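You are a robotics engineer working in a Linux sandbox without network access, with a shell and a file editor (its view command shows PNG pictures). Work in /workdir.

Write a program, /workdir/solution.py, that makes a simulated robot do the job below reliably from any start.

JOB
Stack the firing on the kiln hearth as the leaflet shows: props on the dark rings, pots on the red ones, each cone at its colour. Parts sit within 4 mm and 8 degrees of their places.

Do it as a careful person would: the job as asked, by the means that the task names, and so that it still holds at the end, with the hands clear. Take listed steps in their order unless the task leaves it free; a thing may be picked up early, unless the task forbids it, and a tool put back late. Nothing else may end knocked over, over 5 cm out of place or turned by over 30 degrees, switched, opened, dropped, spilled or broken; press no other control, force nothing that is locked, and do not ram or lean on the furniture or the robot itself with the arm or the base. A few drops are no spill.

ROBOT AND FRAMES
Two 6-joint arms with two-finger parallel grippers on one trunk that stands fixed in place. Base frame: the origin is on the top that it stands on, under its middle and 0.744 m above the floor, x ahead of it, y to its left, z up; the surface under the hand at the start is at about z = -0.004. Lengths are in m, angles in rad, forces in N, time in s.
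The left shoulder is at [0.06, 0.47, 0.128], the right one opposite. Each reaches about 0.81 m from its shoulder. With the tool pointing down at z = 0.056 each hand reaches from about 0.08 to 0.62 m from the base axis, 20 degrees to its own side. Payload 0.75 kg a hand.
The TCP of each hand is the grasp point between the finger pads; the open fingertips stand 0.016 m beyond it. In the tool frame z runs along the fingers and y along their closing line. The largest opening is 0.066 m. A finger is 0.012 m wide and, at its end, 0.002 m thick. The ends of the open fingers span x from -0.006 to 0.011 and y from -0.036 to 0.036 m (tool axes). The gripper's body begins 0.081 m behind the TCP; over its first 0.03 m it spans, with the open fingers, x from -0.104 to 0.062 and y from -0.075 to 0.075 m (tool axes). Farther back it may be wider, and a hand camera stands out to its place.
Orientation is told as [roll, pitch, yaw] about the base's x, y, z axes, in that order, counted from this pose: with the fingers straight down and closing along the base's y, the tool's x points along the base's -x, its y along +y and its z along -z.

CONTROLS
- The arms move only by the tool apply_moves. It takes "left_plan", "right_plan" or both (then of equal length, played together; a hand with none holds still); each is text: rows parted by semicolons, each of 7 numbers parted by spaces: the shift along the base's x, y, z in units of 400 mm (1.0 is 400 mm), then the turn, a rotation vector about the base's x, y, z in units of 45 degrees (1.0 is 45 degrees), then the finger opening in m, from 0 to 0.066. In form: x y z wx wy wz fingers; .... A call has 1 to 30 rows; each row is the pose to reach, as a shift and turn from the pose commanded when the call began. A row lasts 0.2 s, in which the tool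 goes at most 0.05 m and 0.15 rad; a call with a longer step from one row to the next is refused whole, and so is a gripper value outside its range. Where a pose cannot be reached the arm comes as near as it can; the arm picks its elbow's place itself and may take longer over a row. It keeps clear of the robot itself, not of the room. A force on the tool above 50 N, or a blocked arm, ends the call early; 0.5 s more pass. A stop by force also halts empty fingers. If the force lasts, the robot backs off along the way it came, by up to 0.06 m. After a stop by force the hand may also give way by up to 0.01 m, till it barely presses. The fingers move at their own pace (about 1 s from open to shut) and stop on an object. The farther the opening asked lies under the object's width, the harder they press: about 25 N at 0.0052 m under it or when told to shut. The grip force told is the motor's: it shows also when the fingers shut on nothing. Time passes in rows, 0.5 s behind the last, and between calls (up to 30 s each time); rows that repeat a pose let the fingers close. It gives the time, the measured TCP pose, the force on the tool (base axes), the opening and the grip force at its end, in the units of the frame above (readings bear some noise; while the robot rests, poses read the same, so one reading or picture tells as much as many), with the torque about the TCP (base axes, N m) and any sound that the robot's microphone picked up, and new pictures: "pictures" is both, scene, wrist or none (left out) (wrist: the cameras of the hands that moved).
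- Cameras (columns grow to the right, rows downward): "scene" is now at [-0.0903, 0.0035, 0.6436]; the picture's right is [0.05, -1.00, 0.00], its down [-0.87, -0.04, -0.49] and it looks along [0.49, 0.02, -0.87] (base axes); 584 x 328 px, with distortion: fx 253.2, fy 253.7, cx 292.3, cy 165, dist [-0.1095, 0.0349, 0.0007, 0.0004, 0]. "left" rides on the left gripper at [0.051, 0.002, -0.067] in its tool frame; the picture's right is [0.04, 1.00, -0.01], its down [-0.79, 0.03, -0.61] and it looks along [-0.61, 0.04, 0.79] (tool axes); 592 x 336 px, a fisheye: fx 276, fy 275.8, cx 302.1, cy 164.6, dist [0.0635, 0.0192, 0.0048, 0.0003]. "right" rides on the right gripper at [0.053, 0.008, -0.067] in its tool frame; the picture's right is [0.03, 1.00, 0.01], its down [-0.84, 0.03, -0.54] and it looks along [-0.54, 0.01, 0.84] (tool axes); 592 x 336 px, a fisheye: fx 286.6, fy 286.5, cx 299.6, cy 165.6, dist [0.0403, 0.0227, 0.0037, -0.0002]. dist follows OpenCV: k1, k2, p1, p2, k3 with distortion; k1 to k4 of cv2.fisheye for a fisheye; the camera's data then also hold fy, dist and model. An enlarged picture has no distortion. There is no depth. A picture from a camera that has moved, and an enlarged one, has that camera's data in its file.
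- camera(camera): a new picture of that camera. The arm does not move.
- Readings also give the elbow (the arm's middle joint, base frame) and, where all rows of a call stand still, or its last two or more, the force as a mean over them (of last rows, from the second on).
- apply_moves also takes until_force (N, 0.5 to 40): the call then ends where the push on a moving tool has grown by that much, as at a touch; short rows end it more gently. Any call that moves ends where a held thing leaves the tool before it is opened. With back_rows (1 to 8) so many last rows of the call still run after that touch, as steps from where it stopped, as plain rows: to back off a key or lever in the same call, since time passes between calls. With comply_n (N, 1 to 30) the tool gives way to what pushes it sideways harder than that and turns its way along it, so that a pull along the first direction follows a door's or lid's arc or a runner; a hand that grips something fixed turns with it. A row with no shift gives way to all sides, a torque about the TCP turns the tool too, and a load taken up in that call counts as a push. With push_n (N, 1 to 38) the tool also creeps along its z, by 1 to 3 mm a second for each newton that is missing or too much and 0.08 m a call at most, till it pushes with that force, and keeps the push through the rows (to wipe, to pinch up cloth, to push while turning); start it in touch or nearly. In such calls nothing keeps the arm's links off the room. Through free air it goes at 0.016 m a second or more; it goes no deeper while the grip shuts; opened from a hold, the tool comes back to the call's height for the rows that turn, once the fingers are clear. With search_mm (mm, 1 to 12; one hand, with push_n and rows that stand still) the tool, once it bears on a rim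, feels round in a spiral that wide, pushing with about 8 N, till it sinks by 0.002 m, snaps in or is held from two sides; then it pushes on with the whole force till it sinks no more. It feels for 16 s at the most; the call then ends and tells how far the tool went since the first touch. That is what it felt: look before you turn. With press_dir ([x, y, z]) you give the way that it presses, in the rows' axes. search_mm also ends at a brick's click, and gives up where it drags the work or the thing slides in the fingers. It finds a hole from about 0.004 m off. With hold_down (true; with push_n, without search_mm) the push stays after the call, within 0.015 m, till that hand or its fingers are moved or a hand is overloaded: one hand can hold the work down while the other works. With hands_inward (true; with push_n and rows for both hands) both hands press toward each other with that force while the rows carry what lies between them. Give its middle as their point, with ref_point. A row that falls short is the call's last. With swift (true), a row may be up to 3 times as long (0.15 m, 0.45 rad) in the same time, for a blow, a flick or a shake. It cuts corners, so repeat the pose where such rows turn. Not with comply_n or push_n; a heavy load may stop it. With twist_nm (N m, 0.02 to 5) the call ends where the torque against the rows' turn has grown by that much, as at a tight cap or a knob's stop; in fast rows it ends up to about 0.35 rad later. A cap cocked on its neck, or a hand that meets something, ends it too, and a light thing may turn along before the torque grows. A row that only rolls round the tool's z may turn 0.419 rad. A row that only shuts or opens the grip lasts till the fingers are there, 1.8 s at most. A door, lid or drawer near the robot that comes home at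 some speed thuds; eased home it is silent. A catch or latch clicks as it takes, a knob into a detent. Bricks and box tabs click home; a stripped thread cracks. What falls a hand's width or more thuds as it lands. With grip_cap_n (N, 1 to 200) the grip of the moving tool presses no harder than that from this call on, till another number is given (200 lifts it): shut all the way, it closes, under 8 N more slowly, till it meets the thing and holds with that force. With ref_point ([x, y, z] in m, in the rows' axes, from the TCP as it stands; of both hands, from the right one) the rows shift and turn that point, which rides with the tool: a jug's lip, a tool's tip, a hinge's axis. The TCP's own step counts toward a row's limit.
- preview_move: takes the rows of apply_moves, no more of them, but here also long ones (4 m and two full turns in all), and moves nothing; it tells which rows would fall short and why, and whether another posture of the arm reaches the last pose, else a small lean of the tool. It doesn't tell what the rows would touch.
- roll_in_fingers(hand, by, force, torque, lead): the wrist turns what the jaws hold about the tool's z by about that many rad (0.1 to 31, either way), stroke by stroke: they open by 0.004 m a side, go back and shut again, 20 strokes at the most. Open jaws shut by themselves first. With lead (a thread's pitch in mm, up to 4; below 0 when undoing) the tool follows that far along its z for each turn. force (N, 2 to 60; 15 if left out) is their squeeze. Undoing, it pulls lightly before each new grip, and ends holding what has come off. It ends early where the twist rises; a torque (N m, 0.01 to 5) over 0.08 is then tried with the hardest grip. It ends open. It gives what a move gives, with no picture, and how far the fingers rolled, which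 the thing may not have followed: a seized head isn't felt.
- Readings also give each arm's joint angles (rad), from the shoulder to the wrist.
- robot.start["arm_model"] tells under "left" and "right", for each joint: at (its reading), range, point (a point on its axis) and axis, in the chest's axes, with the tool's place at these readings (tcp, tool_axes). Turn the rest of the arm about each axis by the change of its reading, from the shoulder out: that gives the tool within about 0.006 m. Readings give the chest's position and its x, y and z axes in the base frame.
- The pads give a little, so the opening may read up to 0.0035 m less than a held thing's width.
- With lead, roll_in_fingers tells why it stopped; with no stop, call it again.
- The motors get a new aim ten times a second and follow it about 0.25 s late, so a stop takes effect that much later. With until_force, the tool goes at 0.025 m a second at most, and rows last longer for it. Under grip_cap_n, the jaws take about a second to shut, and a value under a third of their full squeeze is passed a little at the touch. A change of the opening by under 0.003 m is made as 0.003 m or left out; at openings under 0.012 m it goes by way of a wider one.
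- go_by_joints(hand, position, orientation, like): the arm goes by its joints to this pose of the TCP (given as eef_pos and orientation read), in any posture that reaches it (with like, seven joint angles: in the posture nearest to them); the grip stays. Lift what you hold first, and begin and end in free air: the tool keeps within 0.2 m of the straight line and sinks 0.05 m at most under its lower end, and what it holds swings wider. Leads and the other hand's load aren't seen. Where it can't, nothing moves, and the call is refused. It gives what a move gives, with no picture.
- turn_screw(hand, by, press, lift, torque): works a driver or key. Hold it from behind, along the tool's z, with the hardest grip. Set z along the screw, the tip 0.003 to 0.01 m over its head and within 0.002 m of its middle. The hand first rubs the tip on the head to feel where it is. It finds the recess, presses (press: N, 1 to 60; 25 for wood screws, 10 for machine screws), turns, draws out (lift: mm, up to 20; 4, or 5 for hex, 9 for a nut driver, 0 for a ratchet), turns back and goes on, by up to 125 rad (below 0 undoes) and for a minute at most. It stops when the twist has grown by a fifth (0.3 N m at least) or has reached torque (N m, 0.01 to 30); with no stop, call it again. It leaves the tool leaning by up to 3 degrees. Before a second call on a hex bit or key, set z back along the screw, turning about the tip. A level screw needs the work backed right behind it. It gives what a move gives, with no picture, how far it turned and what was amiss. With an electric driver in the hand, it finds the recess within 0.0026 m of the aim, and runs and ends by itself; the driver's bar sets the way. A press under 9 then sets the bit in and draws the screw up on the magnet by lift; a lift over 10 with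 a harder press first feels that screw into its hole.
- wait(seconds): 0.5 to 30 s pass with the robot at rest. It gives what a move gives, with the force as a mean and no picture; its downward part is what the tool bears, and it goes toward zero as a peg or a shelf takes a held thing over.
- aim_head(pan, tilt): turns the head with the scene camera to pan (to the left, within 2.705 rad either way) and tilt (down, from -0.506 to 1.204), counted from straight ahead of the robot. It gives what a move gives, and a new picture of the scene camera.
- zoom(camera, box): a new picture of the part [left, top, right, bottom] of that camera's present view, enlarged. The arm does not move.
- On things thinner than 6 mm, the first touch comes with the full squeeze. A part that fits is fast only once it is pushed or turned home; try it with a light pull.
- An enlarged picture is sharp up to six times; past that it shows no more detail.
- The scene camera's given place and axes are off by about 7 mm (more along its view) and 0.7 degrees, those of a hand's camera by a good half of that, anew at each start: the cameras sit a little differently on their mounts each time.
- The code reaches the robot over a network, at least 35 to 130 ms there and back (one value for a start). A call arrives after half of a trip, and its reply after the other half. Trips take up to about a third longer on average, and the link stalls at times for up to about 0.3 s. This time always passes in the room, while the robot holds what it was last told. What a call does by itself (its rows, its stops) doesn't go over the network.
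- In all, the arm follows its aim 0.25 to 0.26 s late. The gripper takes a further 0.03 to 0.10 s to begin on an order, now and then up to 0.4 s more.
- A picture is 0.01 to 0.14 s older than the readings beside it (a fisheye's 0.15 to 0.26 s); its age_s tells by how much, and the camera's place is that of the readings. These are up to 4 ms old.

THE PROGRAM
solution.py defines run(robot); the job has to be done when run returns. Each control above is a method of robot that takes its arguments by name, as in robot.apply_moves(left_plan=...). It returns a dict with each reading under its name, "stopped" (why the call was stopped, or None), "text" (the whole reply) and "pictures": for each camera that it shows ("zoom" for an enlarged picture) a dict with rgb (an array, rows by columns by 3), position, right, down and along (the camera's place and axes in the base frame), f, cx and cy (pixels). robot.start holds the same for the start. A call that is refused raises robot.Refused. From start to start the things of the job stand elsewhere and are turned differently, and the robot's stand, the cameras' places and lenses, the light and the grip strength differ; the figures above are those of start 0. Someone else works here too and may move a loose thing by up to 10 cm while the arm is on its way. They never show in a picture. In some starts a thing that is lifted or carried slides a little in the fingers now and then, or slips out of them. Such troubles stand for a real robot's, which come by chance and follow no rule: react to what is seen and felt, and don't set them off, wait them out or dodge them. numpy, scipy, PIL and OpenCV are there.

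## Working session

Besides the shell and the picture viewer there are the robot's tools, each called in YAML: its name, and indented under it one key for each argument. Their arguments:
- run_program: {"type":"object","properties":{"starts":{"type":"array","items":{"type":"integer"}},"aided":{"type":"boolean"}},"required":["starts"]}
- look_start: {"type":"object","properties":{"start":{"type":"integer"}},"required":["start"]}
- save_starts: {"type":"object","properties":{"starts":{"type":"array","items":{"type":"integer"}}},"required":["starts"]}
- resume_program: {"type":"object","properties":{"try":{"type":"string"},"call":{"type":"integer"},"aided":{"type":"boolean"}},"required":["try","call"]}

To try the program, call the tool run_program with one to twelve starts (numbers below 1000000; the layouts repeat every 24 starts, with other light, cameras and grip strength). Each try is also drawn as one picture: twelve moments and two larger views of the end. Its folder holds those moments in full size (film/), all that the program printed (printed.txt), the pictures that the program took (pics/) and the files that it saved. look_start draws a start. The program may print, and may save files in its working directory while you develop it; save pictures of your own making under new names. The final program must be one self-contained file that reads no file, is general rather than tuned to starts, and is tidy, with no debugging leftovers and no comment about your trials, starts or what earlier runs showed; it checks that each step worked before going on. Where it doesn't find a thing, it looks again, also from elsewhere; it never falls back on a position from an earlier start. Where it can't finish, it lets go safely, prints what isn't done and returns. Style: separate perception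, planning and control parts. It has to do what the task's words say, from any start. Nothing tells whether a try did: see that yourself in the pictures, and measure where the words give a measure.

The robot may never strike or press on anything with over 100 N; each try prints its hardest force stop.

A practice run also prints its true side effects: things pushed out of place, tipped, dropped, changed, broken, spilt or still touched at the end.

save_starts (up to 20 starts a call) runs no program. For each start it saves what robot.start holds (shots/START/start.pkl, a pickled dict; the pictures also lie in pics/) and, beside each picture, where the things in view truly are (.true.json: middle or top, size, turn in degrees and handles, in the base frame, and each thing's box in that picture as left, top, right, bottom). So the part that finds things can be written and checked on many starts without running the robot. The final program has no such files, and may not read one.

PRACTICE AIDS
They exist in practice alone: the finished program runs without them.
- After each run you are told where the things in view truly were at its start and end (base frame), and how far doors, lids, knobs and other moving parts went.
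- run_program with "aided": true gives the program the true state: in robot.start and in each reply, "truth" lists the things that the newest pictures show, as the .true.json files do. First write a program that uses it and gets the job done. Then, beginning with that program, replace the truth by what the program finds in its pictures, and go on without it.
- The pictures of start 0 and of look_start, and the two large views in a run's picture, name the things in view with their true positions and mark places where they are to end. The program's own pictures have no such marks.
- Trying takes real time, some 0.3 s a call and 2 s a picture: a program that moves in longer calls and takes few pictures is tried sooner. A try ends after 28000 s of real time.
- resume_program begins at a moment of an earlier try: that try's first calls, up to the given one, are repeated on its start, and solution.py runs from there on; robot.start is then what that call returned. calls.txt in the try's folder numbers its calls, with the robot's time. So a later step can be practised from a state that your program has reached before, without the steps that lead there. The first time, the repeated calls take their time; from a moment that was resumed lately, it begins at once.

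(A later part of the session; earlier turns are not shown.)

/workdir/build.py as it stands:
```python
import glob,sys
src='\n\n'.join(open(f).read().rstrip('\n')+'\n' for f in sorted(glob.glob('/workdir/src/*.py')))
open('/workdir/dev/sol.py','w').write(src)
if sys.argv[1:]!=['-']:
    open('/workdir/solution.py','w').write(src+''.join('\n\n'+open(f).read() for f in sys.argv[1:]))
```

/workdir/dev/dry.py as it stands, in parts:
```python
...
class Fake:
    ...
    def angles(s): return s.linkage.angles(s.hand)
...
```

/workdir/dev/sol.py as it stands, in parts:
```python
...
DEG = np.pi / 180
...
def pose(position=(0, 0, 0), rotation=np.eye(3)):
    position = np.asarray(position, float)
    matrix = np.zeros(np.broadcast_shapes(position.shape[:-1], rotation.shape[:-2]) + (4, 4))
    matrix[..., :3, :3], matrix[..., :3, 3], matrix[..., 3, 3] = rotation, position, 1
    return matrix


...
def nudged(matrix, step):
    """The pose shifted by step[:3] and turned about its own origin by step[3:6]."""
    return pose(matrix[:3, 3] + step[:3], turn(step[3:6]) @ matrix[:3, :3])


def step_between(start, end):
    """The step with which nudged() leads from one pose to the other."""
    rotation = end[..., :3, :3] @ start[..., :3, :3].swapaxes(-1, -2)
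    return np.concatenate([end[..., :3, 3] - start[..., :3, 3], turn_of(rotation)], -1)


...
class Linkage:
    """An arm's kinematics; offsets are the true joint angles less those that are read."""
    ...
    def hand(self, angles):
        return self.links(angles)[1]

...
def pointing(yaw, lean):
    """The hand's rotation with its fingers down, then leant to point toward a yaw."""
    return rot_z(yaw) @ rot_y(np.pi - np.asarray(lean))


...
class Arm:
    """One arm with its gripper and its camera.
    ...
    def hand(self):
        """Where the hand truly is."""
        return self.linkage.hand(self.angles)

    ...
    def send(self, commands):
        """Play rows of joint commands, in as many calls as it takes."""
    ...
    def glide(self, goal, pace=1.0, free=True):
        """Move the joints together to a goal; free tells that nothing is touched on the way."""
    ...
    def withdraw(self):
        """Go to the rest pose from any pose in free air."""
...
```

```bash
cd /workdir/dev; cat > logs.py <<'E'
from dry import *
import glob,json
def load(run):
    f=open(f'/workdir/runs/{run}/log.pkl','rb'); L=[]
    while True:
        try: L.append(pickle.load(f))
        except EOFError: return L
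def reading(r,h): return pose(r[h+'_eef_pos'],Rotation.from_euler('xyz',r[h+'_orientation']).as_matrix()@pointing(0,0))
def joints(r,h): s=1 if h=='left' else -1; return np.delete(r[h+'_joint angles'],2)*[-s,1,1,-s,1,-s]
def moves(L,h):
    side=1 if h=='left' else -1; K=Linkage(pose((0.06,side*0.47,0.128))); cmd=None; out=[]
    for n,name,k,r,_ in L:
        if name=='go_by_joints' and k['hand']==h: cmd=pose(k['position'],pointing(0,0))
        if name=='apply_moves' and h+'_plan' in k and cmd is not None:
            rows=np.array([[float(v) for v in x.split()] for x in k[h+'_plan'].split(';')]); C=np.array([nudged(cmd,x[:6]*([0.4]*3+[45*DEG]*3)) for x in rows]); cmd=C[-1]
            out.append(dict(n=n,c=K.angles(cmd),rows=K.angles(C),q=joints(r,h),e=K.angles(reading(r,h)),T=reading(r,h),F=K.hand(joints(r,h)),o=rows[-1,6],gap=r[h+'_opening'],r=r))
            if r['stopped']: cmd=reading(r,h)
    return out
E
cat > t6.py <<'E'
from logs import *
np.set_printoptions(precision=1,suppress=True,linewidth=200,floatmode='fixed')
L=load('012_start0'); M=moves(L,'right')
print(M[20]['r']['right_joint angles'].tolist() if hasattr(M[20]['r']['right_joint angles'],'tolist') else M[20]['r']['right_joint angles'], M[20]['r']['right_elbow']*1000)
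f=lambda v:' '.join('%5.1f'%x for x in v*1000)
for a,b in zip(M,M[1:]):
    if 50<=b['n']<=76: print(b['n'],'dc',f(b['c']-a['c']),'| q-c',f(b['q']-b['c']),'| e-q',f(b['e']-b['q']))
for h in('left','right'):
    M=moves(L,h); d=np.array([step_between(m['F'],m['T']) for m in M]); print(d.mean(0)*1000,d.std(0)*1000, np.std([m['e']-m['q'] for m in M],0)*1000)
E
python3 t6.py
```

```text
[0.93, 0.731, 0.0, 0.918, 0.052, 1.525, -0.522] [0.206, -0.2739, 0.3119, 0.206, -0.2739, 0.3119, 0.206, -0.2739, 0.3119, 0.206, -0.2739, 0.3119, 0.206, -0.2739, 0.3119, 0.206, -0.2739, 0.3119, 0.206, -0.2739, 0.3119, 0.206, -0.2739, 0.3119, 0.206, -0.2739, 0.3119, 0.206, -0.2739, 0.3119, 0.206, -0.2739, 0.3119, 0.206, -0.2739, 0.3119, 0.206, -0.2739, 0.3119, 0.206, -0.2739, 0.3119, 0.206, -0.2739, 0.3119, 0.206, -0.2739, 0.3119, 0.206, -0.2739, 0.3119, 0.206, -0.2739, 0.3119, 0.206, -0.2739, 0.3119, 0.206, -0.2739, 0.3119, 0.206, -0.2739, 0.3119, 0.206, -0.2739, 0.3119, 0.206, -0.2739, 0.3119, 0.206, -0.2739, 0.3119, 0.206, -0.2739, 0.3119, 0.206, -0.2739, 0.3119, 0.206, -0.2739, 0.3119, 0.206, -0.2739, 0.3119, 0.206, -0.2739, 0.3119, 0.206, -0.2739, 0.3119, 0.206, -0.2739, 0.3119, 0.206, -0.2739, 0.3119, 0.206, -0.2739, 0.3119, 0.206, -0.2739, 0.3119, 0.206, -0.2739, 0.3119, 0.206, -0.2739, 0.3119, 0.206, -0.2739, 0.3119, 0.206, -0.2739, 0.3119, 0.206, -0.2739, 0.3119, 0.206, -0.2739, 0.3119, 0.206, -0.2739, 0.3119, 0.206, -0.2739, 0.3119, 0.206, -0.2739, 0.3119, 0.206, -0.2739, 0.3119, 0.206, -0.2739, 0.3119, 0.206, -0.2739, 0.3119, 0.206, -0.2739, 0.3119, 0.206, -0.2739, 0.3119, 0.206, -0.2739, 0.3119, 0.206, -0.2739, 0.3119, 0.206, -0.2739, 0.3119, 0.206, -0.2739, 0.3119, 0.206, -0.2739, 0.3119, 0.206, -0.2739, 0.3119, 0.206, -0.2739, 0.3119, 0.206, -0.2739, 0.3119, 0.206, -0.2739, 0.3119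, 0.206, -0.2739, 0.3119, 0.206, -0.2739, 0.3119, 0.206, -0.2739, 0.3119, 0.206, -0.2739, 0.3119, 0.206, -0.2739, 0.3119, 0.206, -0.2739, 0.3119, 0.206, -0.2739, 0.3119, 0.206, -0.2739, 0.3119, 0.206, -0.2739, 0.3119, 0.206, -0.2739, 0.3119, 0.206, -0.2739, 0.3119, 0.206, -0.2739, 0.3119, 0.206, -0.2739, 0.3119, 0.206, -0.2739, 0.3119, 0.206, -0.2739, 0.3119, 0.206, -0.2739, 0.3119, 0.206, -0.2739, 0.3119, 0.206, -0.2739, 0.3119, 0.206, -0.2739, 0.3119, 0.206, -0.2739, 0.3119, 0.206, -0.2739, 0.3119, 0.206, -0.2739, 0.3119, 0.206, -0.2739, 0.3119, 0.206, -0.2739, 0.3119, 0.206, -0.2739, 0.3119, 0.206, -0.2739, 0.3119, 0.206, -0.2739, 0.3119, 0.206, -0.2739, 0.3119, 0.206, -0.2739, 0.3119, 0.206, -0.2739, 0.3119, 0.206, -0.2739, 0.3119, 0.206, -0.2739, 0.3119, 0.206, -0.2739, 0.3119, 0.206, -0.2739, 0.3119, 0.206, -0.2739, 0.3119, 0.206, -0.2739, 0.3119, 0.206, -0.2739, 0.3119, 0.206, -0.2739, 0.3119, 0.206, -0.2739, 0.3119, 0.206, -0.2739, 0.3119, 0.206, -0.2739, 0.3119, 0.206, -0.2739, 0.3119, 0.206, -0.2739, 0.3119, 0.206, -0.2739, 0.3119, 0.206, -0.2739, 0.3119, 0.206, -0.2739, 0.3119, 0.206, -0.2739, 0.3119, 0.206, -0.2739, 0.3119, 0.206, -0.2739, 0.3119, 0.206, -0.2739, 0.3119, 0.206, -0.2739, 0.3119, 0.206, -0.2739, 0.3119, 0.206, -0.2739, 0.3119, 0.206, -0.2739, 0.3119, 0.206, -0.2739, 0.3119, 0.206, -0.2739, 0.3119, 0.206, -0.2739, 0.3119, 0.206, -0.2739, 0.3119, 0.206, -0.2739, 0.3119, 0.206, -0.2739, 0.3119, 0.206, -0.2739, 0.3119, 0.206, -0.2739, 0.3119, 0.206, -0.2739, 0.3119, 0.206, -0.2739, 0.3119, 0.206, -0.2739, 0.3119, 0.206, -0.2739, 0.3119, 0.206, -0.2739, 0.3119, 0.206, -0.2739, 0.3119, 0.206, -0.2739, 0.3119, 0.206, -0.2739, 0.3119, 0.206, -0.2739, 0.3119, 0.206, -0.2739, 0.3119, 0.206, -0.2739, 0.3119, 0.206, -0.2739, 0.3119, 0.206, -0.2739, 0.3119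, 0.206, -0.2739, 0.3119, 0.206, -0.2739, 0.3119, 0.206, -0.2739, 0.3119, 0.206, -0.2739, 0.3119, 0.206, -0.2739, 0.3119, 0.206, -0.2739, 0.3119, 0.206, -0.2739, 0.3119, 0.206, -0.2739, 0.3119, 0.206, -0.2739, 0.3119, 0.206, -0.2739, 0.3119, 0.206, -0.2739, 0.3119, 0.206, -0.2739, 0.3119, 0.206, -0.2739, 0.3119, 0.206, -0.2739, 0.3119, 0.206, -0.2739, 0.3119, 0.206, -0.2739, 0.3119, 0.206, -0.2739, 0.3119, 0.206, -0.2739, 0.3119, 0.206, -0.2739, 0.3119, 0.206, -0.2739, 0.3119, 0.206, -0.2739, 0.3119, 0.206, -0.2739, 0.3119, 0.206, -0.2739, 0.3119, 0.206, -0.2739, 0.3119, 0.206, -0.2739, 0.3119, 0.206, -0.2739, 0.3119, 0.206, -0.2739, 0.3119, 0.206, -0.2739, 0.3119, 0.206, -0.2739, 0.3119, 0.206, -0.2739, 0.3119, 0.206, -0.2739, 0.3119, 0.206, -0.2739, 0.3119, 0.206, -0.2739, 0.3119, 0.206, -0.2739, 0.3119, 0.206, -0.2739, 0.3119, 0.206, -0.2739, 0.3119, 0.206, -0.2739, 0.3119, 0.206, -0.2739, 0.3119, 0.206, -0.2739, 0.3119, 0.206, -0.2739, 0.3119, 0.206, -0.2739, 0.3119, 0.206, -0.2739, 0.3119, 0.206, -0.2739, 0.3119, 0.206, -0.2739, 0.3119, 0.206, -0.2739, 0.3119, 0.206, -0.2739, 0.3119, 0.206, -0.2739, 0.3119, 0.206, -0.2739, 0.3119, 0.206, -0.2739, 0.3119, 0.206, -0.2739, 0.3119, 0.206, -0.2739, 0.3119, 0.206, -0.2739, 0.3119, 0.206, -0.2739, 0.3119, 0.206, -0.2739, 0.3119, 0.206, -0.2739, 0.3119, 0.206, -0.2739, 0.3119, 0.206, -0.2739, 0.3119, 0.206, -0.2739, 0.3119, 0.206, -0.2739, 0.3119, 0.206, -0.2739, 0.3119, 0.206, -0.2739, 0.3119, 0.206, -0.2739, 0.3119, 0.206, -0.2739, 0.3119, 0.206, -0.2739, 0.3119, 0.206, -0.2739, 0.3119, 0.206, -0.2739, 0.3119, 0.206, -0.2739, 0.3119, 0.206, -0.2739, 0.3119, 0.206, -0.2739, 0.3119, 0.206, -0.2739, 0.3119, 0.206, -0.2739, 0.3119, 0.206, -0.2739, 0.3119, 0.206, -0.2739, 0.3119, 0.206, -0.2739, 0.3119, 0.206, -0.2739, 0.3119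, 0.206, -0.2739, 0.3119, 0.206, -0.2739, 0.3119, 0.206, -0.2739, 0.3119, 0.206, -0.2739, 0.3119, 0.206, -0.2739, 0.3119, 0.206, -0.2739, 0.3119, 0.206, -0.2739, 0.3119, 0.206, -0.2739, 0.3119, 0.206, -0.2739, 0.3119, 0.206, -0.2739, 0.3119, 0.206, -0.2739, 0.3119, 0.206, -0.2739, 0.3119, 0.206, -0.2739, 0.3119, 0.206, -0.2739, 0.3119, 0.206, -0.2739, 0.3119, 0.206, -0.2739, 0.3119, 0.206, -0.2739, 0.3119, 0.206, -0.2739, 0.3119, 0.206, -0.2739, 0.3119, 0.206, -0.2739, 0.3119, 0.206, -0.2739, 0.3119, 0.206, -0.2739, 0.3119, 0.206, -0.2739, 0.3119, 0.206, -0.2739, 0.3119, 0.206, -0.2739, 0.3119, 0.206, -0.2739, 0.3119, 0.206, -0.2739, 0.3119, 0.206, -0.2739, 0.3119, 0.206, -0.2739, 0.3119, 0.206, -0.2739, 0.3119, 0.206, -0.2739, 0.3119, 0.206, -0.2739, 0.3119, 0.206, -0.2739, 0.3119, 0.206, -0.2739, 0.3119, 0.206, -0.2739, 0.3119, 0.206, -0.2739, 0.3119, 0.206, -0.2739, 0.3119, 0.206, -0.2739, 0.3119, 0.206, -0.2739, 0.3119, 0.206, -0.2739, 0.3119, 0.206, -0.2739, 0.3119, 0.206, -0.2739, 0.3119, 0.206, -0.2739, 0.3119, 0.206, -0.2739, 0.3119, 0.206, -0.2739, 0.3119, 0.206, -0.2739, 0.3119, 0.206, -0.2739, 0.3119, 0.206, -0.2739, 0.3119, 0.206, -0.2739, 0.3119, 0.206, -0.2739, 0.3119, 0.206, -0.2739, 0.3119, 0.206, -0.2739, 0.3119, 0.206, -0.2739, 0.3119, 0.206, -0.2739, 0.3119, 0.206, -0.2739, 0.3119, 0.206, -0.2739, 0.3119, 0.206, -0.2739, 0.3119, 0.206, -0.2739, 0.3119, 0.206, -0.2739, 0.3119, 0.206, -0.2739, 0.3119, 0.206, -0.2739, 0.3119, 0.206, -0.2739, 0.3119, 0.206, -0.2739, 0.3119, 0.206, -0.2739, 0.3119, 0.206, -0.2739, 0.3119, 0.206, -0.2739, 0.3119, 0.206, -0.2739, 0.3119, 0.206, -0.2739, 0.3119, 0.206, -0.2739, 0.3119, 0.206, -0.2739, 0.3119, 0.206, -0.2739, 0.3119, 0.206, -0.2739, 0.3119, 0.206, -0.2739, 0.3119, 0.206, -0.2739, 0.3119, 0.206, -0.2739, 0.3119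, 0.206, -0.2739, 0.3119, 0.206, -0.2739, 0.3119, 0.206, -0.2739, 0.3119, 0.206, -0.2739, 0.3119, 0.206, -0.2739, 0.3119, 0.206, -0.2739, 0.3119, 0.206, -0.2739, 0.3119, 0.206, -0.2739, 0.3119, 0.206, -0.2739, 0.3119, 0.206, -0.2739, 0.3119, 0.206, -0.2739, 0.3119, 0.206, -0.2739, 0.3119, 0.206, -0.2739, 0.3119, 0.206, -0.2739, 0.3119, 0.206, -0.2739, 0.3119, 0.206, -0.2739, 0.3119, 0.206, -0.2739, 0.3119, 0.206, -0.2739, 0.3119, 0.206, -0.2739, 0.3119, 0.206, -0.2739, 0.3119, 0.206, -0.2739, 0.3119, 0.206, -0.2739, 0.3119, 0.206, -0.2739, 0.3119, 0.206, -0.2739, 0.3119, 0.206, -0.2739, 0.3119, 0.206, -0.2739, 0.3119, 0.206, -0.2739, 0.3119, 0.206, -0.2739, 0.3119, 0.206, -0.2739, 0.3119, 0.206, -0.2739, 0.3119, 0.206, -0.2739, 0.3119, 0.206, -0.2739, 0.3119, 0.206, -0.2739, 0.3119, 0.206, -0.2739, 0.3119, 0.206, -0.2739, 0.3119, 0.206, -0.2739, 0.3119, 0.206, -0.2739, 0.3119, 0.206, -0.2739, 0.3119, 0.206, -0.2739, 0.3119, 0.206, -0.2739, 0.3119, 0.206, -0.2739, 0.3119, 0.206, -0.2739, 0.3119, 0.206, -0.2739, 0.3119, 0.206, -0.2739, 0.3119, 0.206, -0.2739, 0.3119, 0.206, -0.2739, 0.3119, 0.206, -0.2739, 0.3119, 0.206, -0.2739, 0.3119, 0.206, -0.2739, 0.3119, 0.206, -0.2739, 0.3119, 0.206, -0.2739, 0.3119, 0.206, -0.2739, 0.3119, 0.206, -0.2739, 0.3119, 0.206, -0.2739, 0.3119, 0.206, -0.2739, 0.3119, 0.206, -0.2739, 0.3119, 0.206, -0.2739, 0.3119, 0.206, -0.2739, 0.3119, 0.206, -0.2739, 0.3119, 0.206, -0.2739, 0.3119, 0.206, -0.2739, 0.3119, 0.206, -0.2739, 0.3119, 0.206, -0.2739, 0.3119, 0.206, -0.2739, 0.3119, 0.206, -0.2739, 0.3119, 0.206, -0.2739, 0.3119, 0.206, -0.2739, 0.3119, 0.206, -0.2739, 0.3119, 0.206, -0.2739, 0.3119, 0.206, -0.2739, 0.3119, 0.206, -0.2739, 0.3119, 0.206, -0.2739, 0.3119, 0.206, -0.2739, 0.3119, 0.206, -0.2739, 0.3119, 0.206, -0.2739, 0.3119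, 0.206, -0.2739, 0.3119, 0.206, -0.2739, 0.3119, 0.206, -0.2739, 0.3119, 0.206, -0.2739, 0.3119, 0.206, -0.2739, 0.3119, 0.206, -0.2739, 0.3119, 0.206, -0.2739, 0.3119, 0.206, -0.2739, 0.3119, 0.206, -0.2739, 0.3119, 0.206, -0.2739, 0.3119, 0.206, -0.2739, 0.3119, 0.206, -0.2739, 0.3119, 0.206, -0.2739, 0.3119, 0.206, -0.2739, 0.3119, 0.206, -0.2739, 0.3119, 0.206, -0.2739, 0.3119, 0.206, -0.2739, 0.3119, 0.206, -0.2739, 0.3119, 0.206, -0.2739, 0.3119, 0.206, -0.2739, 0.3119, 0.206, -0.2739, 0.3119, 0.206, -0.2739, 0.3119, 0.206, -0.2739, 0.3119, 0.206, -0.2739, 0.3119, 0.206, -0.2739, 0.3119, 0.206, -0.2739, 0.3119, 0.206, -0.2739, 0.3119, 0.206, -0.2739, 0.3119, 0.206, -0.2739, 0.3119, 0.206, -0.2739, 0.3119, 0.206, -0.2739, 0.3119, 0.206, -0.2739, 0.3119, 0.206, -0.2739, 0.3119, 0.206, -0.2739, 0.3119, 0.206, -0.2739, 0.3119, 0.206, -0.2739, 0.3119, 0.206, -0.2739, 0.3119, 0.206, -0.2739, 0.3119, 0.206, -0.2739, 0.3119, 0.206, -0.2739, 0.3119, 0.206, -0.2739, 0.3119, 0.206, -0.2739, 0.3119, 0.206, -0.2739, 0.3119, 0.206, -0.2739, 0.3119, 0.206, -0.2739, 0.3119, 0.206, -0.2739, 0.3119, 0.206, -0.2739, 0.3119, 0.206, -0.2739, 0.3119, 0.206, -0.2739, 0.3119, 0.206, -0.2739, 0.3119, 0.206, -0.2739, 0.3119, 0.206, -0.2739, 0.3119, 0.206, -0.2739, 0.3119, 0.206, -0.2739, 0.3119, 0.206, -0.2739, 0.3119, 0.206, -0.2739, 0.3119, 0.206, -0.2739, 0.3119, 0.206, -0.2739, 0.3119, 0.206, -0.2739, 0.3119, 0.206, -0.2739, 0.3119, 0.206, -0.2739, 0.3119, 0.206, -0.2739, 0.3119, 0.206, -0.2739, 0.3119, 0.206, -0.2739, 0.3119, 0.206, -0.2739, 0.3119, 0.206, -0.2739, 0.3119, 0.206, -0.2739, 0.3119, 0.206, -0.2739, 0.3119, 0.206, -0.2739, 0.3119, 0.206, -0.2739, 0.3119, 0.206, -0.2739, 0.3119, 0.206, -0.2739, 0.3119, 0.206, -0.2739, 0.3119, 0.206, -0.2739, 0.3119, 0.206, -0.2739, 0.3119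, 0.206, -0.2739, 0.3119, 0.206, -0.2739, 0.3119, 0.206, -0.2739, 0.3119, 0.206, -0.2739, 0.3119, 0.206, -0.2739, 0.3119, 0.206, -0.2739, 0.3119, 0.206, -0.2739, 0.3119, 0.206, -0.2739, 0.3119, 0.206, -0.2739, 0.3119, 0.206, -0.2739, 0.3119, 0.206, -0.2739, 0.3119, 0.206, -0.2739, 0.3119, 0.206, -0.2739, 0.3119, 0.206, -0.2739, 0.3119, 0.206, -0.2739, 0.3119, 0.206, -0.2739, 0.3119, 0.206, -0.2739, 0.3119, 0.206, -0.2739, 0.3119, 0.206, -0.2739, 0.3119, 0.206, -0.2739, 0.3119, 0.206, -0.2739, 0.3119, 0.206, -0.2739, 0.3119, 0.206, -0.2739, 0.3119, 0.206, -0.2739, 0.3119, 0.206, -0.2739, 0.3119, 0.206, -0.2739, 0.3119, 0.206, -0.2739, 0.3119, 0.206, -0.2739, 0.3119, 0.206, -0.2739, 0.3119, 0.206, -0.2739, 0.3119, 0.206, -0.2739, 0.3119, 0.206, -0.2739, 0.3119, 0.206, -0.2739, 0.3119, 0.206, -0.2739, 0.3119, 0.206, -0.2739, 0.3119, 0.206, -0.2739, 0.3119, 0.206, -0.2739, 0.3119, 0.206, -0.2739, 0.3119, 0.206, -0.2739, 0.3119, 0.206, -0.2739, 0.3119, 0.206, -0.2739, 0.3119, 0.206, -0.2739, 0.3119, 0.206, -0.2739, 0.3119, 0.206, -0.2739, 0.3119, 0.206, -0.2739, 0.3119, 0.206, -0.2739, 0.3119, 0.206, -0.2739, 0.3119, 0.206, -0.2739, 0.3119, 0.206, -0.2739, 0.3119, 0.206, -0.2739, 0.3119, 0.206, -0.2739, 0.3119, 0.206, -0.2739, 0.3119, 0.206, -0.2739, 0.3119, 0.206, -0.2739, 0.3119, 0.206, -0.2739, 0.3119, 0.206, -0.2739, 0.3119, 0.206, -0.2739, 0.3119, 0.206, -0.2739, 0.3119, 0.206, -0.2739, 0.3119, 0.206, -0.2739, 0.3119, 0.206, -0.2739, 0.3119, 0.206, -0.2739, 0.3119, 0.206, -0.2739, 0.3119, 0.206, -0.2739, 0.3119, 0.206, -0.2739, 0.3119, 0.206, -0.2739, 0.3119, 0.206, -0.2739, 0.3119, 0.206, -0.2739, 0.3119, 0.206, -0.2739, 0.3119, 0.206, -0.2739, 0.3119, 0.206, -0.2739, 0.3119, 0.206, -0.2739, 0.3119, 0.206, -0.2739, 0.3119, 0.206, -0.2739, 0.3119, 0.206, -0.2739, 0.3119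, 0.206, -0.2739, 0.3119, 0.206, -0.2739, 0.3119, 0.206, -0.2739, 0.3119, 0.206, -0.2739, 0.3119, 0.206, -0.2739, 0.3119, 0.206, -0.2739, 0.3119, 0.206, -0.2739, 0.3119, 0.206, -0.2739, 0.3119, 0.206, -0.2739, 0.3119, 0.206, -0.2739, 0.3119, 0.206, -0.2739, 0.3119, 0.206, -0.2739, 0.3119, 0.206, -0.2739, 0.3119, 0.206, -0.2739, 0.3119, 0.206, -0.2739, 0.3119, 0.206, -0.2739, 0.3119, 0.206, -0.2739, 0.3119, 0.206, -0.2739, 0.3119, 0.206, -0.2739, 0.3119, 0.206, -0.2739, 0.3119, 0.206, -0.2739, 0.3119, 0.206, -0.2739, 0.3119, 0.206, -0.2739, 0.3119, 0.206, -0.2739, 0.3119, 0.206, -0.2739, 0.3119, 0.206, -0.2739, 0.3119, 0.206, -0.2739, 0.3119, 0.206, -0.2739, 0.3119, 0.206, -0.2739, 0.3119, 0.206, -0.2739, 0.3119, 0.206, -0.2739, 0.3119, 0.206, -0.2739, 0.3119, 0.206, -0.2739, 0.3119, 0.206, -0.2739, 0.3119, 0.206, -0.2739, 0.3119, 0.206, -0.2739, 0.3119, 0.206, -0.2739, 0.3119, 0.206, -0.2739, 0.3119, 0.206, -0.2739, 0.3119, 0.206, -0.2739, 0.3119, 0.206, -0.2739, 0.3119, 0.206, -0.2739, 0.3119, 0.206, -0.2739, 0.3119, 0.206, -0.2739, 0.3119, 0.206, -0.2739, 0.3119, 0.206, -0.2739, 0.3119, 0.206, -0.2739, 0.3119, 0.206, -0.2739, 0.3119, 0.206, -0.2739, 0.3119, 0.206, -0.2739, 0.3119, 0.206, -0.2739, 0.3119, 0.206, -0.2739, 0.3119, 0.206, -0.2739, 0.3119, 0.206, -0.2739, 0.3119, 0.206, -0.2739, 0.3119, 0.206, -0.2739, 0.3119, 0.206, -0.2739, 0.3119, 0.206, -0.2739, 0.3119, 0.206, -0.2739, 0.3119, 0.206, -0.2739, 0.3119, 0.206, -0.2739, 0.3119, 0.206, -0.2739, 0.3119, 0.206, -0.2739, 0.3119, 0.206, -0.2739, 0.3119, 0.206, -0.2739, 0.3119, 0.206, -0.2739, 0.3119, 0.206, -0.2739, 0.3119, 0.206, -0.2739, 0.3119, 0.206, -0.2739, 0.3119, 0.206, -0.2739, 0.3119, 0.206, -0.2739, 0.3119, 0.206, -0.2739, 0.3119, 0.206, -0.2739, 0.3119, 0.206, -0.2739, 0.3119, 0.206, -0.2739, 0.3119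, 0.206, -0.2739, 0.3119, 0.206, -0.2739, 0.3119, 0.206, -0.2739, 0.3119, 0.206, -0.2739, 0.3119, 0.206, -0.2739, 0.3119, 0.206, -0.2739, 0.3119, 0.206, -0.2739, 0.3119, 0.206, -0.2739, 0.3119, 0.206, -0.2739, 0.3119, 0.206, -0.2739, 0.3119, 0.206, -0.2739, 0.3119, 0.206, -0.2739, 0.3119, 0.206, -0.2739, 0.3119, 0.206, -0.2739, 0.3119, 0.206, -0.2739, 0.3119, 0.206, -0.2739, 0.3119, 0.206, -0.2739, 0.3119, 0.206, -0.2739, 0.3119, 0.206, -0.2739, 0.3119, 0.206, -0.2739, 0.3119, 0.206, -0.2739, 0.3119, 0.206, -0.2739, 0.3119, 0.206, -0.2739, 0.3119, 0.206, -0.2739, 0.3119, 0.206, -0.2739, 0.3119, 0.206, -0.2739, 0.3119, 0.206, -0.2739, 0.3119, 0.206, -0.2739, 0.3119, 0.206, -0.2739, 0.3119, 0.206, -0.2739, 0.3119, 0.206, -0.2739, 0.3119, 0.206, -0.2739, 0.3119, 0.206, -0.2739, 0.3119, 0.206, -0.2739, 0.3119, 0.206, -0.2739, 0.3119, 0.206, -0.2739, 0.3119, 0.206, -0.2739, 0.3119, 0.206, -0.2739, 0.3119, 0.206, -0.2739, 0.3119, 0.206, -0.2739, 0.3119, 0.206, -0.2739, 0.3119, 0.206, -0.2739, 0.3119, 0.206, -0.2739, 0.3119, 0.206, -0.2739, 0.3119, 0.206, -0.2739, 0.3119, 0.206, -0.2739, 0.3119, 0.206, -0.2739, 0.3119, 0.206, -0.2739, 0.3119, 0.206, -0.2739, 0.3119, 0.206, -0.2739, 0.3119, 0.206, -0.2739, 0.3119, 0.206, -0.2739, 0.3119, 0.206, -0.2739, 0.3119, 0.206, -0.2739, 0.3119, 0.206, -0.2739, 0.3119, 0.206, -0.2739, 0.3119, 0.206, -0.2739, 0.3119, 0.206, -0.2739, 0.3119, 0.206, -0.2739, 0.3119, 0.206, -0.2739, 0.3119, 0.206, -0.2739, 0.3119, 0.206, -0.2739, 0.3119, 0.206, -0.2739, 0.3119, 0.206, -0.2739, 0.3119, 0.206, -0.2739, 0.3119, 0.206, -0.2739, 0.3119, 0.206, -0.2739, 0.3119, 0.206, -0.2739, 0.3119, 0.206, -0.2739, 0.3119, 0.206, -0.2739, 0.3119, 0.206, -0.2739, 0.3119, 0.206, -0.2739, 0.3119, 0.206, -0.2739, 0.3119, 0.206, -0.2739, 0.3119, 0.206, -0.2739, 0.3119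, 0.206, -0.2739, 0.3119, 0.206, -0.2739, 0.3119, 0.206, -0.2739, 0.3119, 0.206, -0.2739, 0.3119, 0.206, -0.2739, 0.3119, 0.206, -0.2739, 0.3119, 0.206, -0.2739, 0.3119, 0.206, -0.2739, 0.3119, 0.206, -0.2739, 0.3119, 0.206, -0.2739, 0.3119, 0.206, -0.2739, 0.3119, 0.206, -0.2739, 0.3119, 0.206, -0.2739, 0.3119, 0.206, -0.2739, 0.3119, 0.206, -0.2739, 0.3119, 0.206, -0.2739, 0.3119, 0.206, -0.2739, 0.3119, 0.206, -0.2739, 0.3119, 0.206, -0.2739, 0.3119, 0.206, -0.2739, 0.3119, 0.206, -0.2739, 0.3119, 0.206, -0.2739, 0.3119, 0.206, -0.2739, 0.3119, 0.206, -0.2739, 0.3119, 0.206, -0.2739, 0.3119, 0.206, -0.2739, 0.3119, 0.206, -0.2739, 0.3119, 0.206, -0.2739, 0.3119, 0.206, -0.2739, 0.3119, 0.206, -0.2739, 0.3119, 0.206, -0.2739, 0.3119, 0.206, -0.2739, 0.3119, 0.206, -0.2739, 0.3119, 0.206, -0.2739, 0.3119, 0.206, -0.2739, 0.3119, 0.206, -0.2739, 0.3119, 0.206, -0.2739, 0.3119, 0.206, -0.2739, 0.3119, 0.206, -0.2739, 0.3119, 0.206, -0.2739, 0.3119, 0.206, -0.2739, 0.3119, 0.206, -0.2739, 0.3119, 0.206, -0.2739, 0.3119, 0.206, -0.2739, 0.3119, 0.206, -0.2739, 0.3119, 0.206, -0.2739, 0.3119, 0.206, -0.2739, 0.3119, 0.206, -0.2739, 0.3119, 0.206, -0.2739, 0.3119, 0.206, -0.2739, 0.3119, 0.206, -0.2739, 0.3119, 0.206, -0.2739, 0.3119, 0.206, -0.2739, 0.3119, 0.206, -0.2739, 0.3119, 0.206, -0.2739, 0.3119, 0.206, -0.2739, 0.3119, 0.206, -0.2739, 0.3119, 0.206, -0.2739, 0.3119, 0.206, -0.2739, 0.3119, 0.206, -0.2739, 0.3119, 0.206, -0.2739, 0.3119, 0.206, -0.2739, 0.3119, 0.206, -0.2739, 0.3119, 0.206, -0.2739, 0.3119, 0.206, -0.2739, 0.3119, 0.206, -0.2739, 0.3119, 0.206, -0.2739, 0.3119, 0.206, -0.2739, 0.3119, 0.206, -0.2739, 0.3119, 0.206, -0.2739, 0.3119, 0.206, -0.2739, 0.3119, 0.206, -0.2739, 0.3119, 0.206, -0.2739, 0.3119, 0.206, -0.2739, 0.3119, 0.206, -0.2739, 0.3119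, 0.206, -0.2739, 0.3119, 0.206, -0.2739, 0.3119, 0.206, -0.2739, 0.3119, 0.206, -0.2739, 0.3119, 0.206, -0.2739, 0.3119, 0.206, -0.2739, 0.3119, 0.206, -0.2739, 0.3119, 0.206, -0.2739, 0.3119, 0.206, -0.2739, 0.3119, 0.206, -0.2739, 0.3119, 0.206, -0.2739, 0.3119, 0.206, -0.2739, 0.3119, 0.206, -0.2739, 0.3119, 0.206, -0.2739, 0.3119, 0.206, -0.2739, 0.3119, 0.206, -0.2739, 0.3119, 0.206, -0.2739, 0.3119, 0.206, -0.2739, 0.3119, 0.206, -0.2739, 0.3119, 0.206, -0.2739, 0.3119, 0.206, -0.2739, 0.3119, 0.206, -0.2739, 0.3119, 0.206, -0.2739, 0.3119, 0.206, -0.2739, 0.3119, 0.206, -0.2739, 0.3119, 0.206, -0.2739, 0.3119, 0.206, -0.2739, 0.3119, 0.206, -0.2739, 0.3119, 0.206, -0.2739, 0.3119, 0.206, -0.2739, 0.3119, 0.206, -0.2739, 0.3119, 0.206, -0.2739, 0.3119, 0.206, -0.2739, 0.3119, 0.206, -0.2739, 0.3119, 0.206, -0.2739, 0.3119, 0.206, -0.2739, 0.3119, 0.206, -0.2739, 0.3119, 0.206, -0.2739, 0.3119, 0.206, -0.2739, 0.3119, 0.206, -0.2739, 0.3119, 0.206, -0.2739, 0.3119, 0.206, -0.2739, 0.3119, 0.206, -0.2739, 0.3119, 0.206, -0.2739, 0.3119, 0.206, -0.2739, 0.3119, 0.206, -0.2739, 0.3119, 0.206, -0.2739, 0.3119, 0.206, -0.2739, 0.3119, 0.206, -0.2739, 0.3119, 0.206, -0.2739, 0.3119, 0.206, -0.2739, 0.3119, 0.206, -0.2739, 0.3119, 0.206, -0.2739, 0.3119, 0.206, -0.2739, 0.3119, 0.206, -0.2739, 0.3119, 0.206, -0.2739, 0.3119, 0.206, -0.2739, 0.3119, 0.206, -0.2739, 0.3119, 0.206, -0.2739, 0.3119, 0.206, -0.2739, 0.3119, 0.206, -0.2739, 0.3119, 0.206, -0.2739, 0.3119, 0.206, -0.2739, 0.3119, 0.206, -0.2739, 0.3119, 0.206, -0.2739, 0.3119, 0.206, -0.2739, 0.3119, 0.206, -0.2739, 0.3119, 0.206, -0.2739, 0.3119, 0.206, -0.2739, 0.3119, 0.206, -0.2739, 0.3119, 0.206, -0.2739, 0.3119, 0.206, -0.2739, 0.3119, 0.206, -0.2739, 0.3119, 0.206, -0.2739, 0.3119, 0.206, -0.2739, 0.3119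, 0.206, -0.2739, 0.3119, 0.206, -0.2739, 0.3119, 0.206, -0.2739, 0.3119, 0.206, -0.2739, 0.3119, 0.206, -0.2739, 0.3119, 0.206, -0.2739, 0.3119, 0.206, -0.2739, 0.3119, 0.206, -0.2739, 0.3119, 0.206, -0.2739, 0.3119, 0.206, -0.2739, 0.3119, 0.206, -0.2739, 0.3119, 0.206, -0.2739, 0.3119, 0.206, -0.2739, 0.3119, 0.206, -0.2739, 0.3119, 0.206, -0.2739, 0.3119, 0.206, -0.2739, 0.3119, 0.206, -0.2739, 0.3119, 0.206, -0.2739, 0.3119, 0.206, -0.2739, 0.3119, 0.206, -0.2739, 0.3119, 0.206, -0.2739, 0.3119, 0.206, -0.2739, 0.3119, 0.206, -0.2739, 0.3119, 0.206, -0.2739, 0.3119, 0.206, -0.2739, 0.3119, 0.206, -0.2739, 0.3119, 0.206, -0.2739, 0.3119, 0.206, -0.2739, 0.3119, 0.206, -0.2739, 0.3119, 0.206, -0.2739, 0.3119, 0.206, -0.2739, 0.3119, 0.206, -0.2739, 0.3119, 0.206, -0.2739, 0.3119, 0.206, -0.2739, 0.3119, 0.206, -0.2739, 0.3119, 0.206, -0.2739, 0.3119, 0.206, -0.2739, 0.3119, 0.206, -0.2739, 0.3119, 0.206, -0.2739, 0.3119, 0.206, -0.2739, 0.3119, 0.206, -0.2739, 0.3119, 0.206, -0.2739, 0.3119, 0.206, -0.2739, 0.3119, 0.206, -0.2739, 0.3119, 0.206, -0.2739, 0.3119, 0.206, -0.2739, 0.3119, 0.206, -0.2739, 0.3119, 0.206, -0.2739, 0.3119, 0.206, -0.2739, 0.3119, 0.206, -0.2739, 0.3119, 0.206, -0.2739, 0.3119, 0.206, -0.2739, 0.3119, 0.206, -0.2739, 0.3119, 0.206, -0.2739, 0.3119, 0.206, -0.2739, 0.3119, 0.206, -0.2739, 0.3119, 0.206, -0.2739, 0.3119, 0.206, -0.2739, 0.3119, 0.206, -0.2739, 0.3119, 0.206, -0.2739, 0.3119, 0.206, -0.2739, 0.3119, 0.206, -0.2739, 0.3119, 0.206, -0.2739, 0.3119, 0.206, -0.2739, 0.3119, 0.206, -0.2739, 0.3119, 0.206, -0.2739, 0.3119, 0.206, -0.2739, 0.3119, 0.206, -0.2739, 0.3119, 0.206, -0.2739, 0.3119, 0.206, -0.2739, 0.3119, 0.206, -0.2739, 0.3119, 0.206, -0.2739, 0.3119, 0.206, -0.2739, 0.3119, 0.206, -0.2739, 0.3119, 0.206, -0.2739, 0.3119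, 0.206, -0.2739, 0.3119, 0.206, -0.2739, 0.3119, 0.206, -0.2739, 0.3119, 0.206, -0.2739, 0.3119, 0.206, -0.2739, 0.3119, 0.206, -0.2739, 0.3119, 0.206, -0.2739, 0.3119, 0.206, -0.2739, 0.3119, 0.206, -0.2739, 0.3119, 0.206, -0.2739, 0.3119, 0.206, -0.2739, 0.3119, 0.206, -0.2739, 0.3119, 0.206, -0.2739, 0.3119, 0.206, -0.2739, 0.3119, 0.206, -0.2739, 0.3119, 0.206, -0.2739, 0.3119, 0.206, -0.2739, 0.3119, 0.206, -0.2739, 0.3119, 0.206, -0.2739, 0.3119, 0.206, -0.2739, 0.3119, 0.206, -0.2739, 0.3119, 0.206, -0.2739, 0.3119, 0.206, -0.2739, 0.3119, 0.206, -0.2739, 0.3119, 0.206, -0.2739, 0.3119, 0.206, -0.2739, 0.3119, 0.206, -0.2739, 0.3119, 0.206, -0.2739, 0.3119, 0.206, -0.2739, 0.3119, 0.206, -0.2739, 0.3119, 0.206, -0.2739, 0.3119, 0.206, -0.2739, 0.3119, 0.206, -0.2739, 0.3119, 0.206, -0.2739, 0.3119, 0.206, -0.2739, 0.3119, 0.206, -0.2739, 0.3119, 0.206, -0.2739, 0.3119, 0.206, -0.2739, 0.3119, 0.206, -0.2739, 0.3119, 0.206, -0.2739, 0.3119, 0.206, -0.2739, 0.3119, 0.206, -0.2739, 0.3119, 0.206, -0.2739, 0.3119, 0.206, -0.2739, 0.3119, 0.206, -0.2739, 0.3119, 0.206, -0.2739, 0.3119, 0.206, -0.2739, 0.3119, 0.206, -0.2739, 0.3119, 0.206, -0.2739, 0.3119, 0.206, -0.2739, 0.3119, 0.206, -0.2739, 0.3119, 0.206, -0.2739, 0.3119, 0.206, -0.2739, 0.3119, 0.206, -0.2739, 0.3119, 0.206, -0.2739, 0.3119, 0.206, -0.2739, 0.3119, 0.206, -0.2739, 0.3119, 0.206, -0.2739, 0.3119, 0.206, -0.2739, 0.3119, 0.206, -0.2739, 0.3119, 0.206, -0.2739, 0.3119, 0.206, -0.2739, 0.3119, 0.206, -0.2739, 0.3119, 0.206, -0.2739, 0.3119, 0.206, -0.2739, 0.3119, 0.206, -0.2739, 0.3119, 0.206, -0.2739, 0.3119, 0.206, -0.2739, 0.3119, 0.206, -0.2739, 0.3119, 0.206, -0.2739, 0.3119, 0.206, -0.2739, 0.3119, 0.206, -0.2739, 0.3119, 0.206, -0.2739, 0.3119, 0.206, -0.2739, 0.3119, 0.206, -0.2739, 0.3119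, 0.206, -0.2739, 0.3119, 0.206, -0.2739, 0.3119, 0.206, -0.2739, 0.3119, 0.206, -0.2739, 0.3119, 0.206, -0.2739, 0.3119, 0.206, -0.2739, 0.3119, 0.206, -0.2739, 0.3119, 0.206, -0.2739, 0.3119, 0.206, -0.2739, 0.3119, 0.206, -0.2739, 0.3119, 0.206, -0.2739, 0.3119, 0.206, -0.2739, 0.3119, 0.206, -0.2739, 0.3119, 0.206, -0.2739, 0.3119, 0.206, -0.2739, 0.3119, 0.206, -0.2739, 0.3119, 0.206, -0.2739, 0.3119, 0.206, -0.2739, 0.3119, 0.206, -0.2739, 0.3119, 0.206, -0.2739, 0.3119, 0.206, -0.2739, 0.3119, 0.206, -0.2739, 0.3119, 0.206, -0.2739, 0.3119, 0.206, -0.2739, 0.3119, 0.206, -0.2739, 0.3119, 0.206, -0.2739, 0.3119, 0.206, -0.2739, 0.3119, 0.206, -0.2739, 0.3119, 0.206, -0.2739, 0.3119, 0.206, -0.2739, 0.3119, 0.206, -0.2739, 0.3119, 0.206, -0.2739, 0.3119, 0.206, -0.2739, 0.3119, 0.206, -0.2739, 0.3119, 0.206, -0.2739, 0.3119, 0.206, -0.2739, 0.3119, 0.206, -0.2739, 0.3119, 0.206, -0.2739, 0.3119, 0.206, -0.2739, 0.3119, 0.206, -0.2739, 0.3119, 0.206, -0.2739, 0.3119, 0.206, -0.2739, 0.3119, 0.206, -0.2739, 0.3119]
50 dc   0.8  32.2  88.8 -12.3 -111.3   5.0 | q-c  -0.4   8.9  -3.8   1.2   5.6  -5.5 | e-q  -0.2  -0.7   2.1  -0.1  -1.7   1.3
52 dc  -9.2  26.8  44.2   6.5 -73.3   4.6 | q-c   1.9   8.1  -4.9  -3.3   7.9  -3.1 | e-q   0.3  -0.5   1.5  -1.2  -1.7   2.5
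53 dc   8.2  -0.0   2.1   3.3  -2.3  -0.0 | q-c   0.7  10.1  -5.0  -6.7   8.2   5.9 | e-q   0.7  -1.1   0.7  -0.9  -1.6   1.7
54 dc   0.0   0.0   0.0   0.0   0.0   0.0 | q-c   0.7  10.1  -5.0  -1.7   8.2   5.9 | e-q   0.3  -0.8   1.7   0.6  -2.9   1.1
55 dc  -0.0 -55.9 -47.5  -0.0  63.7  -0.0 | q-c   0.7  42.0  19.4  -2.7  -6.6   0.9 | e-q  -0.4   0.1   1.6   1.3  -1.4  -0.9
56 dc  -3.4 -50.1 -118.2   0.0 169.6  -0.0 | q-c   0.1  45.0   8.7   0.3  -0.2   0.9 | e-q  -1.1   0.1   0.3   1.2  -0.7   0.1
57 dc -491.9  95.8 -247.1  -4.8 185.9 -665.4 | q-c   2.0   6.2  16.8  -3.9  -4.1   3.3 | e-q  -0.0  -0.9   2.1   1.3  -1.7  -1.2
58 dc  -1.1 147.1 -62.9   9.3 -97.8   0.0 | q-c   3.1  13.1   2.6  -0.2   4.7  -0.7 | e-q  -0.6  -1.8   2.2  -1.7  -0.5   1.8
60 dc  -2.3   7.4  60.7  -3.4 -43.1  -0.0 | q-c   3.5   7.8  13.9   1.2  -8.2  -0.7 | e-q  -1.2   0.1  -2.8   1.4   1.2  -0.1
61 dc  -0.0   2.1 -11.4  -3.3   9.7  -0.0 | q-c   1.5   8.7  14.3   4.5  -5.9  -0.7 | e-q   0.7  -2.1   3.1  -0.3  -1.6  -0.5
62 dc   0.0   1.4  -8.0  -1.9   1.9  -0.0 | q-c   1.5  12.3   5.3   2.4   4.1  -0.7 | e-q  -0.3  -1.3   2.5   0.0  -1.5  -0.6
63 dc   1.5 -41.8   7.3   0.0  -2.4  -0.0 | q-c  -1.0  47.1   0.0  -0.6   6.5  -0.7 | e-q   0.1   1.4  -2.9  -0.4   2.0  -0.7
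64 dc   1.4   0.0   8.8   6.5 -10.5   0.0 | q-c  -1.4  47.1  -8.7  -5.1  14.0  -0.7 | e-q   0.2   0.1   0.7   0.2  -1.7  -0.2
65 dc   0.6  38.6   5.9   1.7  -5.2  -0.0 | q-c  -2.0  12.5  -0.6  -3.8   3.2  -0.7 | e-q  -0.0   1.1  -1.8   1.6   0.2   0.5
66 dc   0.7 -38.3 -15.8  -7.2  10.3   0.0 | q-c  -2.7  50.8  -3.7   3.4   6.9  -0.7 | e-q   0.2  -1.0   2.5   0.9  -1.9  -0.5
68 dc  -0.0  37.6   8.8   0.0  -1.4  -0.0 | q-c  -2.7  15.2  -5.5   0.4   5.3  -0.7 | e-q  -0.1  -0.2  -0.4   0.9  -0.5   0.3
69 dc   0.4 -36.7   2.2   6.5   0.0   0.0 | q-c  -1.1  49.9   2.2  -3.1  -0.7  -0.7 | e-q  -0.4  -1.2   1.0   0.1  -0.7   0.5
70 dc  -4.6  35.0  -6.3   0.0   0.8   0.0 | q-c   3.6  14.9   8.5  -3.1  -1.5  -0.7 | e-q  -0.2  -1.1   0.6   0.1  -0.3   0.8
71 dc  -0.9   0.6  -6.6  -0.0   4.8  -0.0 | q-c   2.4  14.3   5.1  -3.1   2.7  -0.7 | e-q   0.4   0.8  -1.2   0.0   0.6  -0.2
73 dc  -0.7 -40.2  30.9   1.8 -34.2   0.0 | q-c   2.2  54.5 -13.8  -2.9  12.9  -2.7 | e-q   0.1  -0.7  -0.2  -0.3   0.2   1.1
74 dc   0.0   0.0   0.0   0.0   0.0   0.0 | q-c   2.2  54.5 -10.8  -0.9  10.9  -0.7 | e-q  -0.7  -0.6  -0.6   0.4   1.0  -1.0
75 dc  -0.0  -1.9 -68.6   0.0  68.9  -0.0 | q-c   2.2  42.4  17.8  -0.9  -4.0  -0.7 | e-q  -0.4  -0.5   1.7  -0.2  -2.8   1.2
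76 dc  -2.5  44.3 -182.5  -0.0 167.8  -0.0 | q-c   0.6  10.1  10.3  -0.9  -0.8   1.3 | e-q   0.4   0.2  -1.5  -0.1  -0.3   1.1
[ 0.0 -0.0 -0.1 -0.3 -0.3  0.7] [0.3 0.2 0.3 1.1 1.1 1.0] [0.7 0.9 1.2 1.0 1.2 1.0]
[ 0.0  0.0 -0.0  0.3 -0.2 -0.8] [0.3 0.3 0.3 1.1 1.0 1.0] [0.8 0.9 1.5 1.2 1.4 1.2]
```

```bash
cd /workdir
cat > dev/exp1.py <<'E'
def run(robot):
    import pickle
    a=Arm(robot,'right',-1); b=Arm(robot,'left',1); b.withdraw(); a.withdraw()
    q=np.array([0.7,0.6,0.75,0,1.6,0.5]); a.glide(q-0.1); a.glide(q); c=a.nominal.angles(a.command); out=[]
    for j,d,n in((0,0,8),(4,1.5,16),(4,-1.5,16),(0,1,14),(1,1,14),(2,2,14),(2,20,10),(5,3,10),(5,100,8)):
        for i in range(n):
            c=c.copy(); c[j]+=d/1000; a.send([c]*3); out.append((j,d,c,{k:v for k,v in a.state.items() if k.startswith('right')}))
    pickle.dump(out,open('exp.pkl','wb'))
E
python3 build.py dev/exp1.py
```

```text
(no output)
```

run_program:
  starts: [0]
  aided: true

```text
start 0: the program ran to its end; ended at 139 s after 114 calls; force stops 0; side effects: none; picture: runs/013_start0/film.png
truly, at the start (base frame, m): short prop middle [0.198, 0.061, 0.02], turned 98.0 degrees; short prop middle [0.236, 0.036, 0.02], turned -59.0 degrees; short prop middle [0.118, 0.022, 0.02], turned -133.0 degrees; tall prop middle [0.442, -0.166, 0.028], turned -154.0 degrees; tall prop middle [0.474, -0.128, 0.028], turned -32.0 degrees; tall prop middle [0.099, -0.026, 0.028], turned -21.0 degrees; beige kiln shelf middle [0.278, 0.381, 0.014], turned -83.0 degrees; grey kiln shelf middle [0.434, 0.373, 0.014], turned -83.0 degrees; tasting cup middle [0.503, -0.066, 0.015], turned 156.0 degrees; tasting cup middle [0.534, -0.202, 0.015], turned 167.0 degrees; tasting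 cup middle [0.068, -0.137, 0.015], turned 74.0 degrees; tasting cup middle [0.25, -0.086, 0.015], turned 20.0 degrees; bud vase middle [0.157, 0.332, 0.023], turned -69.0 degrees; bud vase middle [0.503, -0.336, 0.023], turned -155.0 degrees; salt jar middle [0.355, -0.283, 0.014], turned 102.0 degrees; salt jar lid middle [0.294, -0.169, 0.009], turned 72.0 degrees
truly, at the end (base frame, m): short prop middle [0.198, 0.061, 0.02], turned 98.0 degrees; short prop middle [0.236, 0.036, 0.02], turned -59.0 degrees; short prop middle [0.118, 0.022, 0.02], turned -133.0 degrees; tall prop middle [0.442, -0.166, 0.028], turned -154.0 degrees; tall prop middle [0.474, -0.128, 0.028], turned -32.0 degrees; tall prop middle [0.099, -0.026, 0.028], turned -21.0 degrees; beige kiln shelf middle [0.278, 0.381, 0.014], turned -83.0 degrees; grey kiln shelf middle [0.434, 0.373, 0.014], turned -83.0 degrees; tasting cup middle [0.503, -0.066, 0.015], turned 156.0 degrees; tasting cup middle [0.534, -0.202, 0.015], turned 167.0 degrees; tasting cup middle [0.068, -0.137, 0.015], turned 74.0 degrees; tasting cup middle [0.25, -0.086, 0.015], turned 20.0 degrees; bud vase middle [0.157, 0.332, 0.023], turned -69.0 degrees; bud vase middle [0.503, -0.336, 0.023], turned -155.0 degrees; salt jar middle [0.355, -0.283, 0.014], turned 102.0 degrees; salt jar lid middle [0.294, -0.169, 0.009], turned 72.0 degrees
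```

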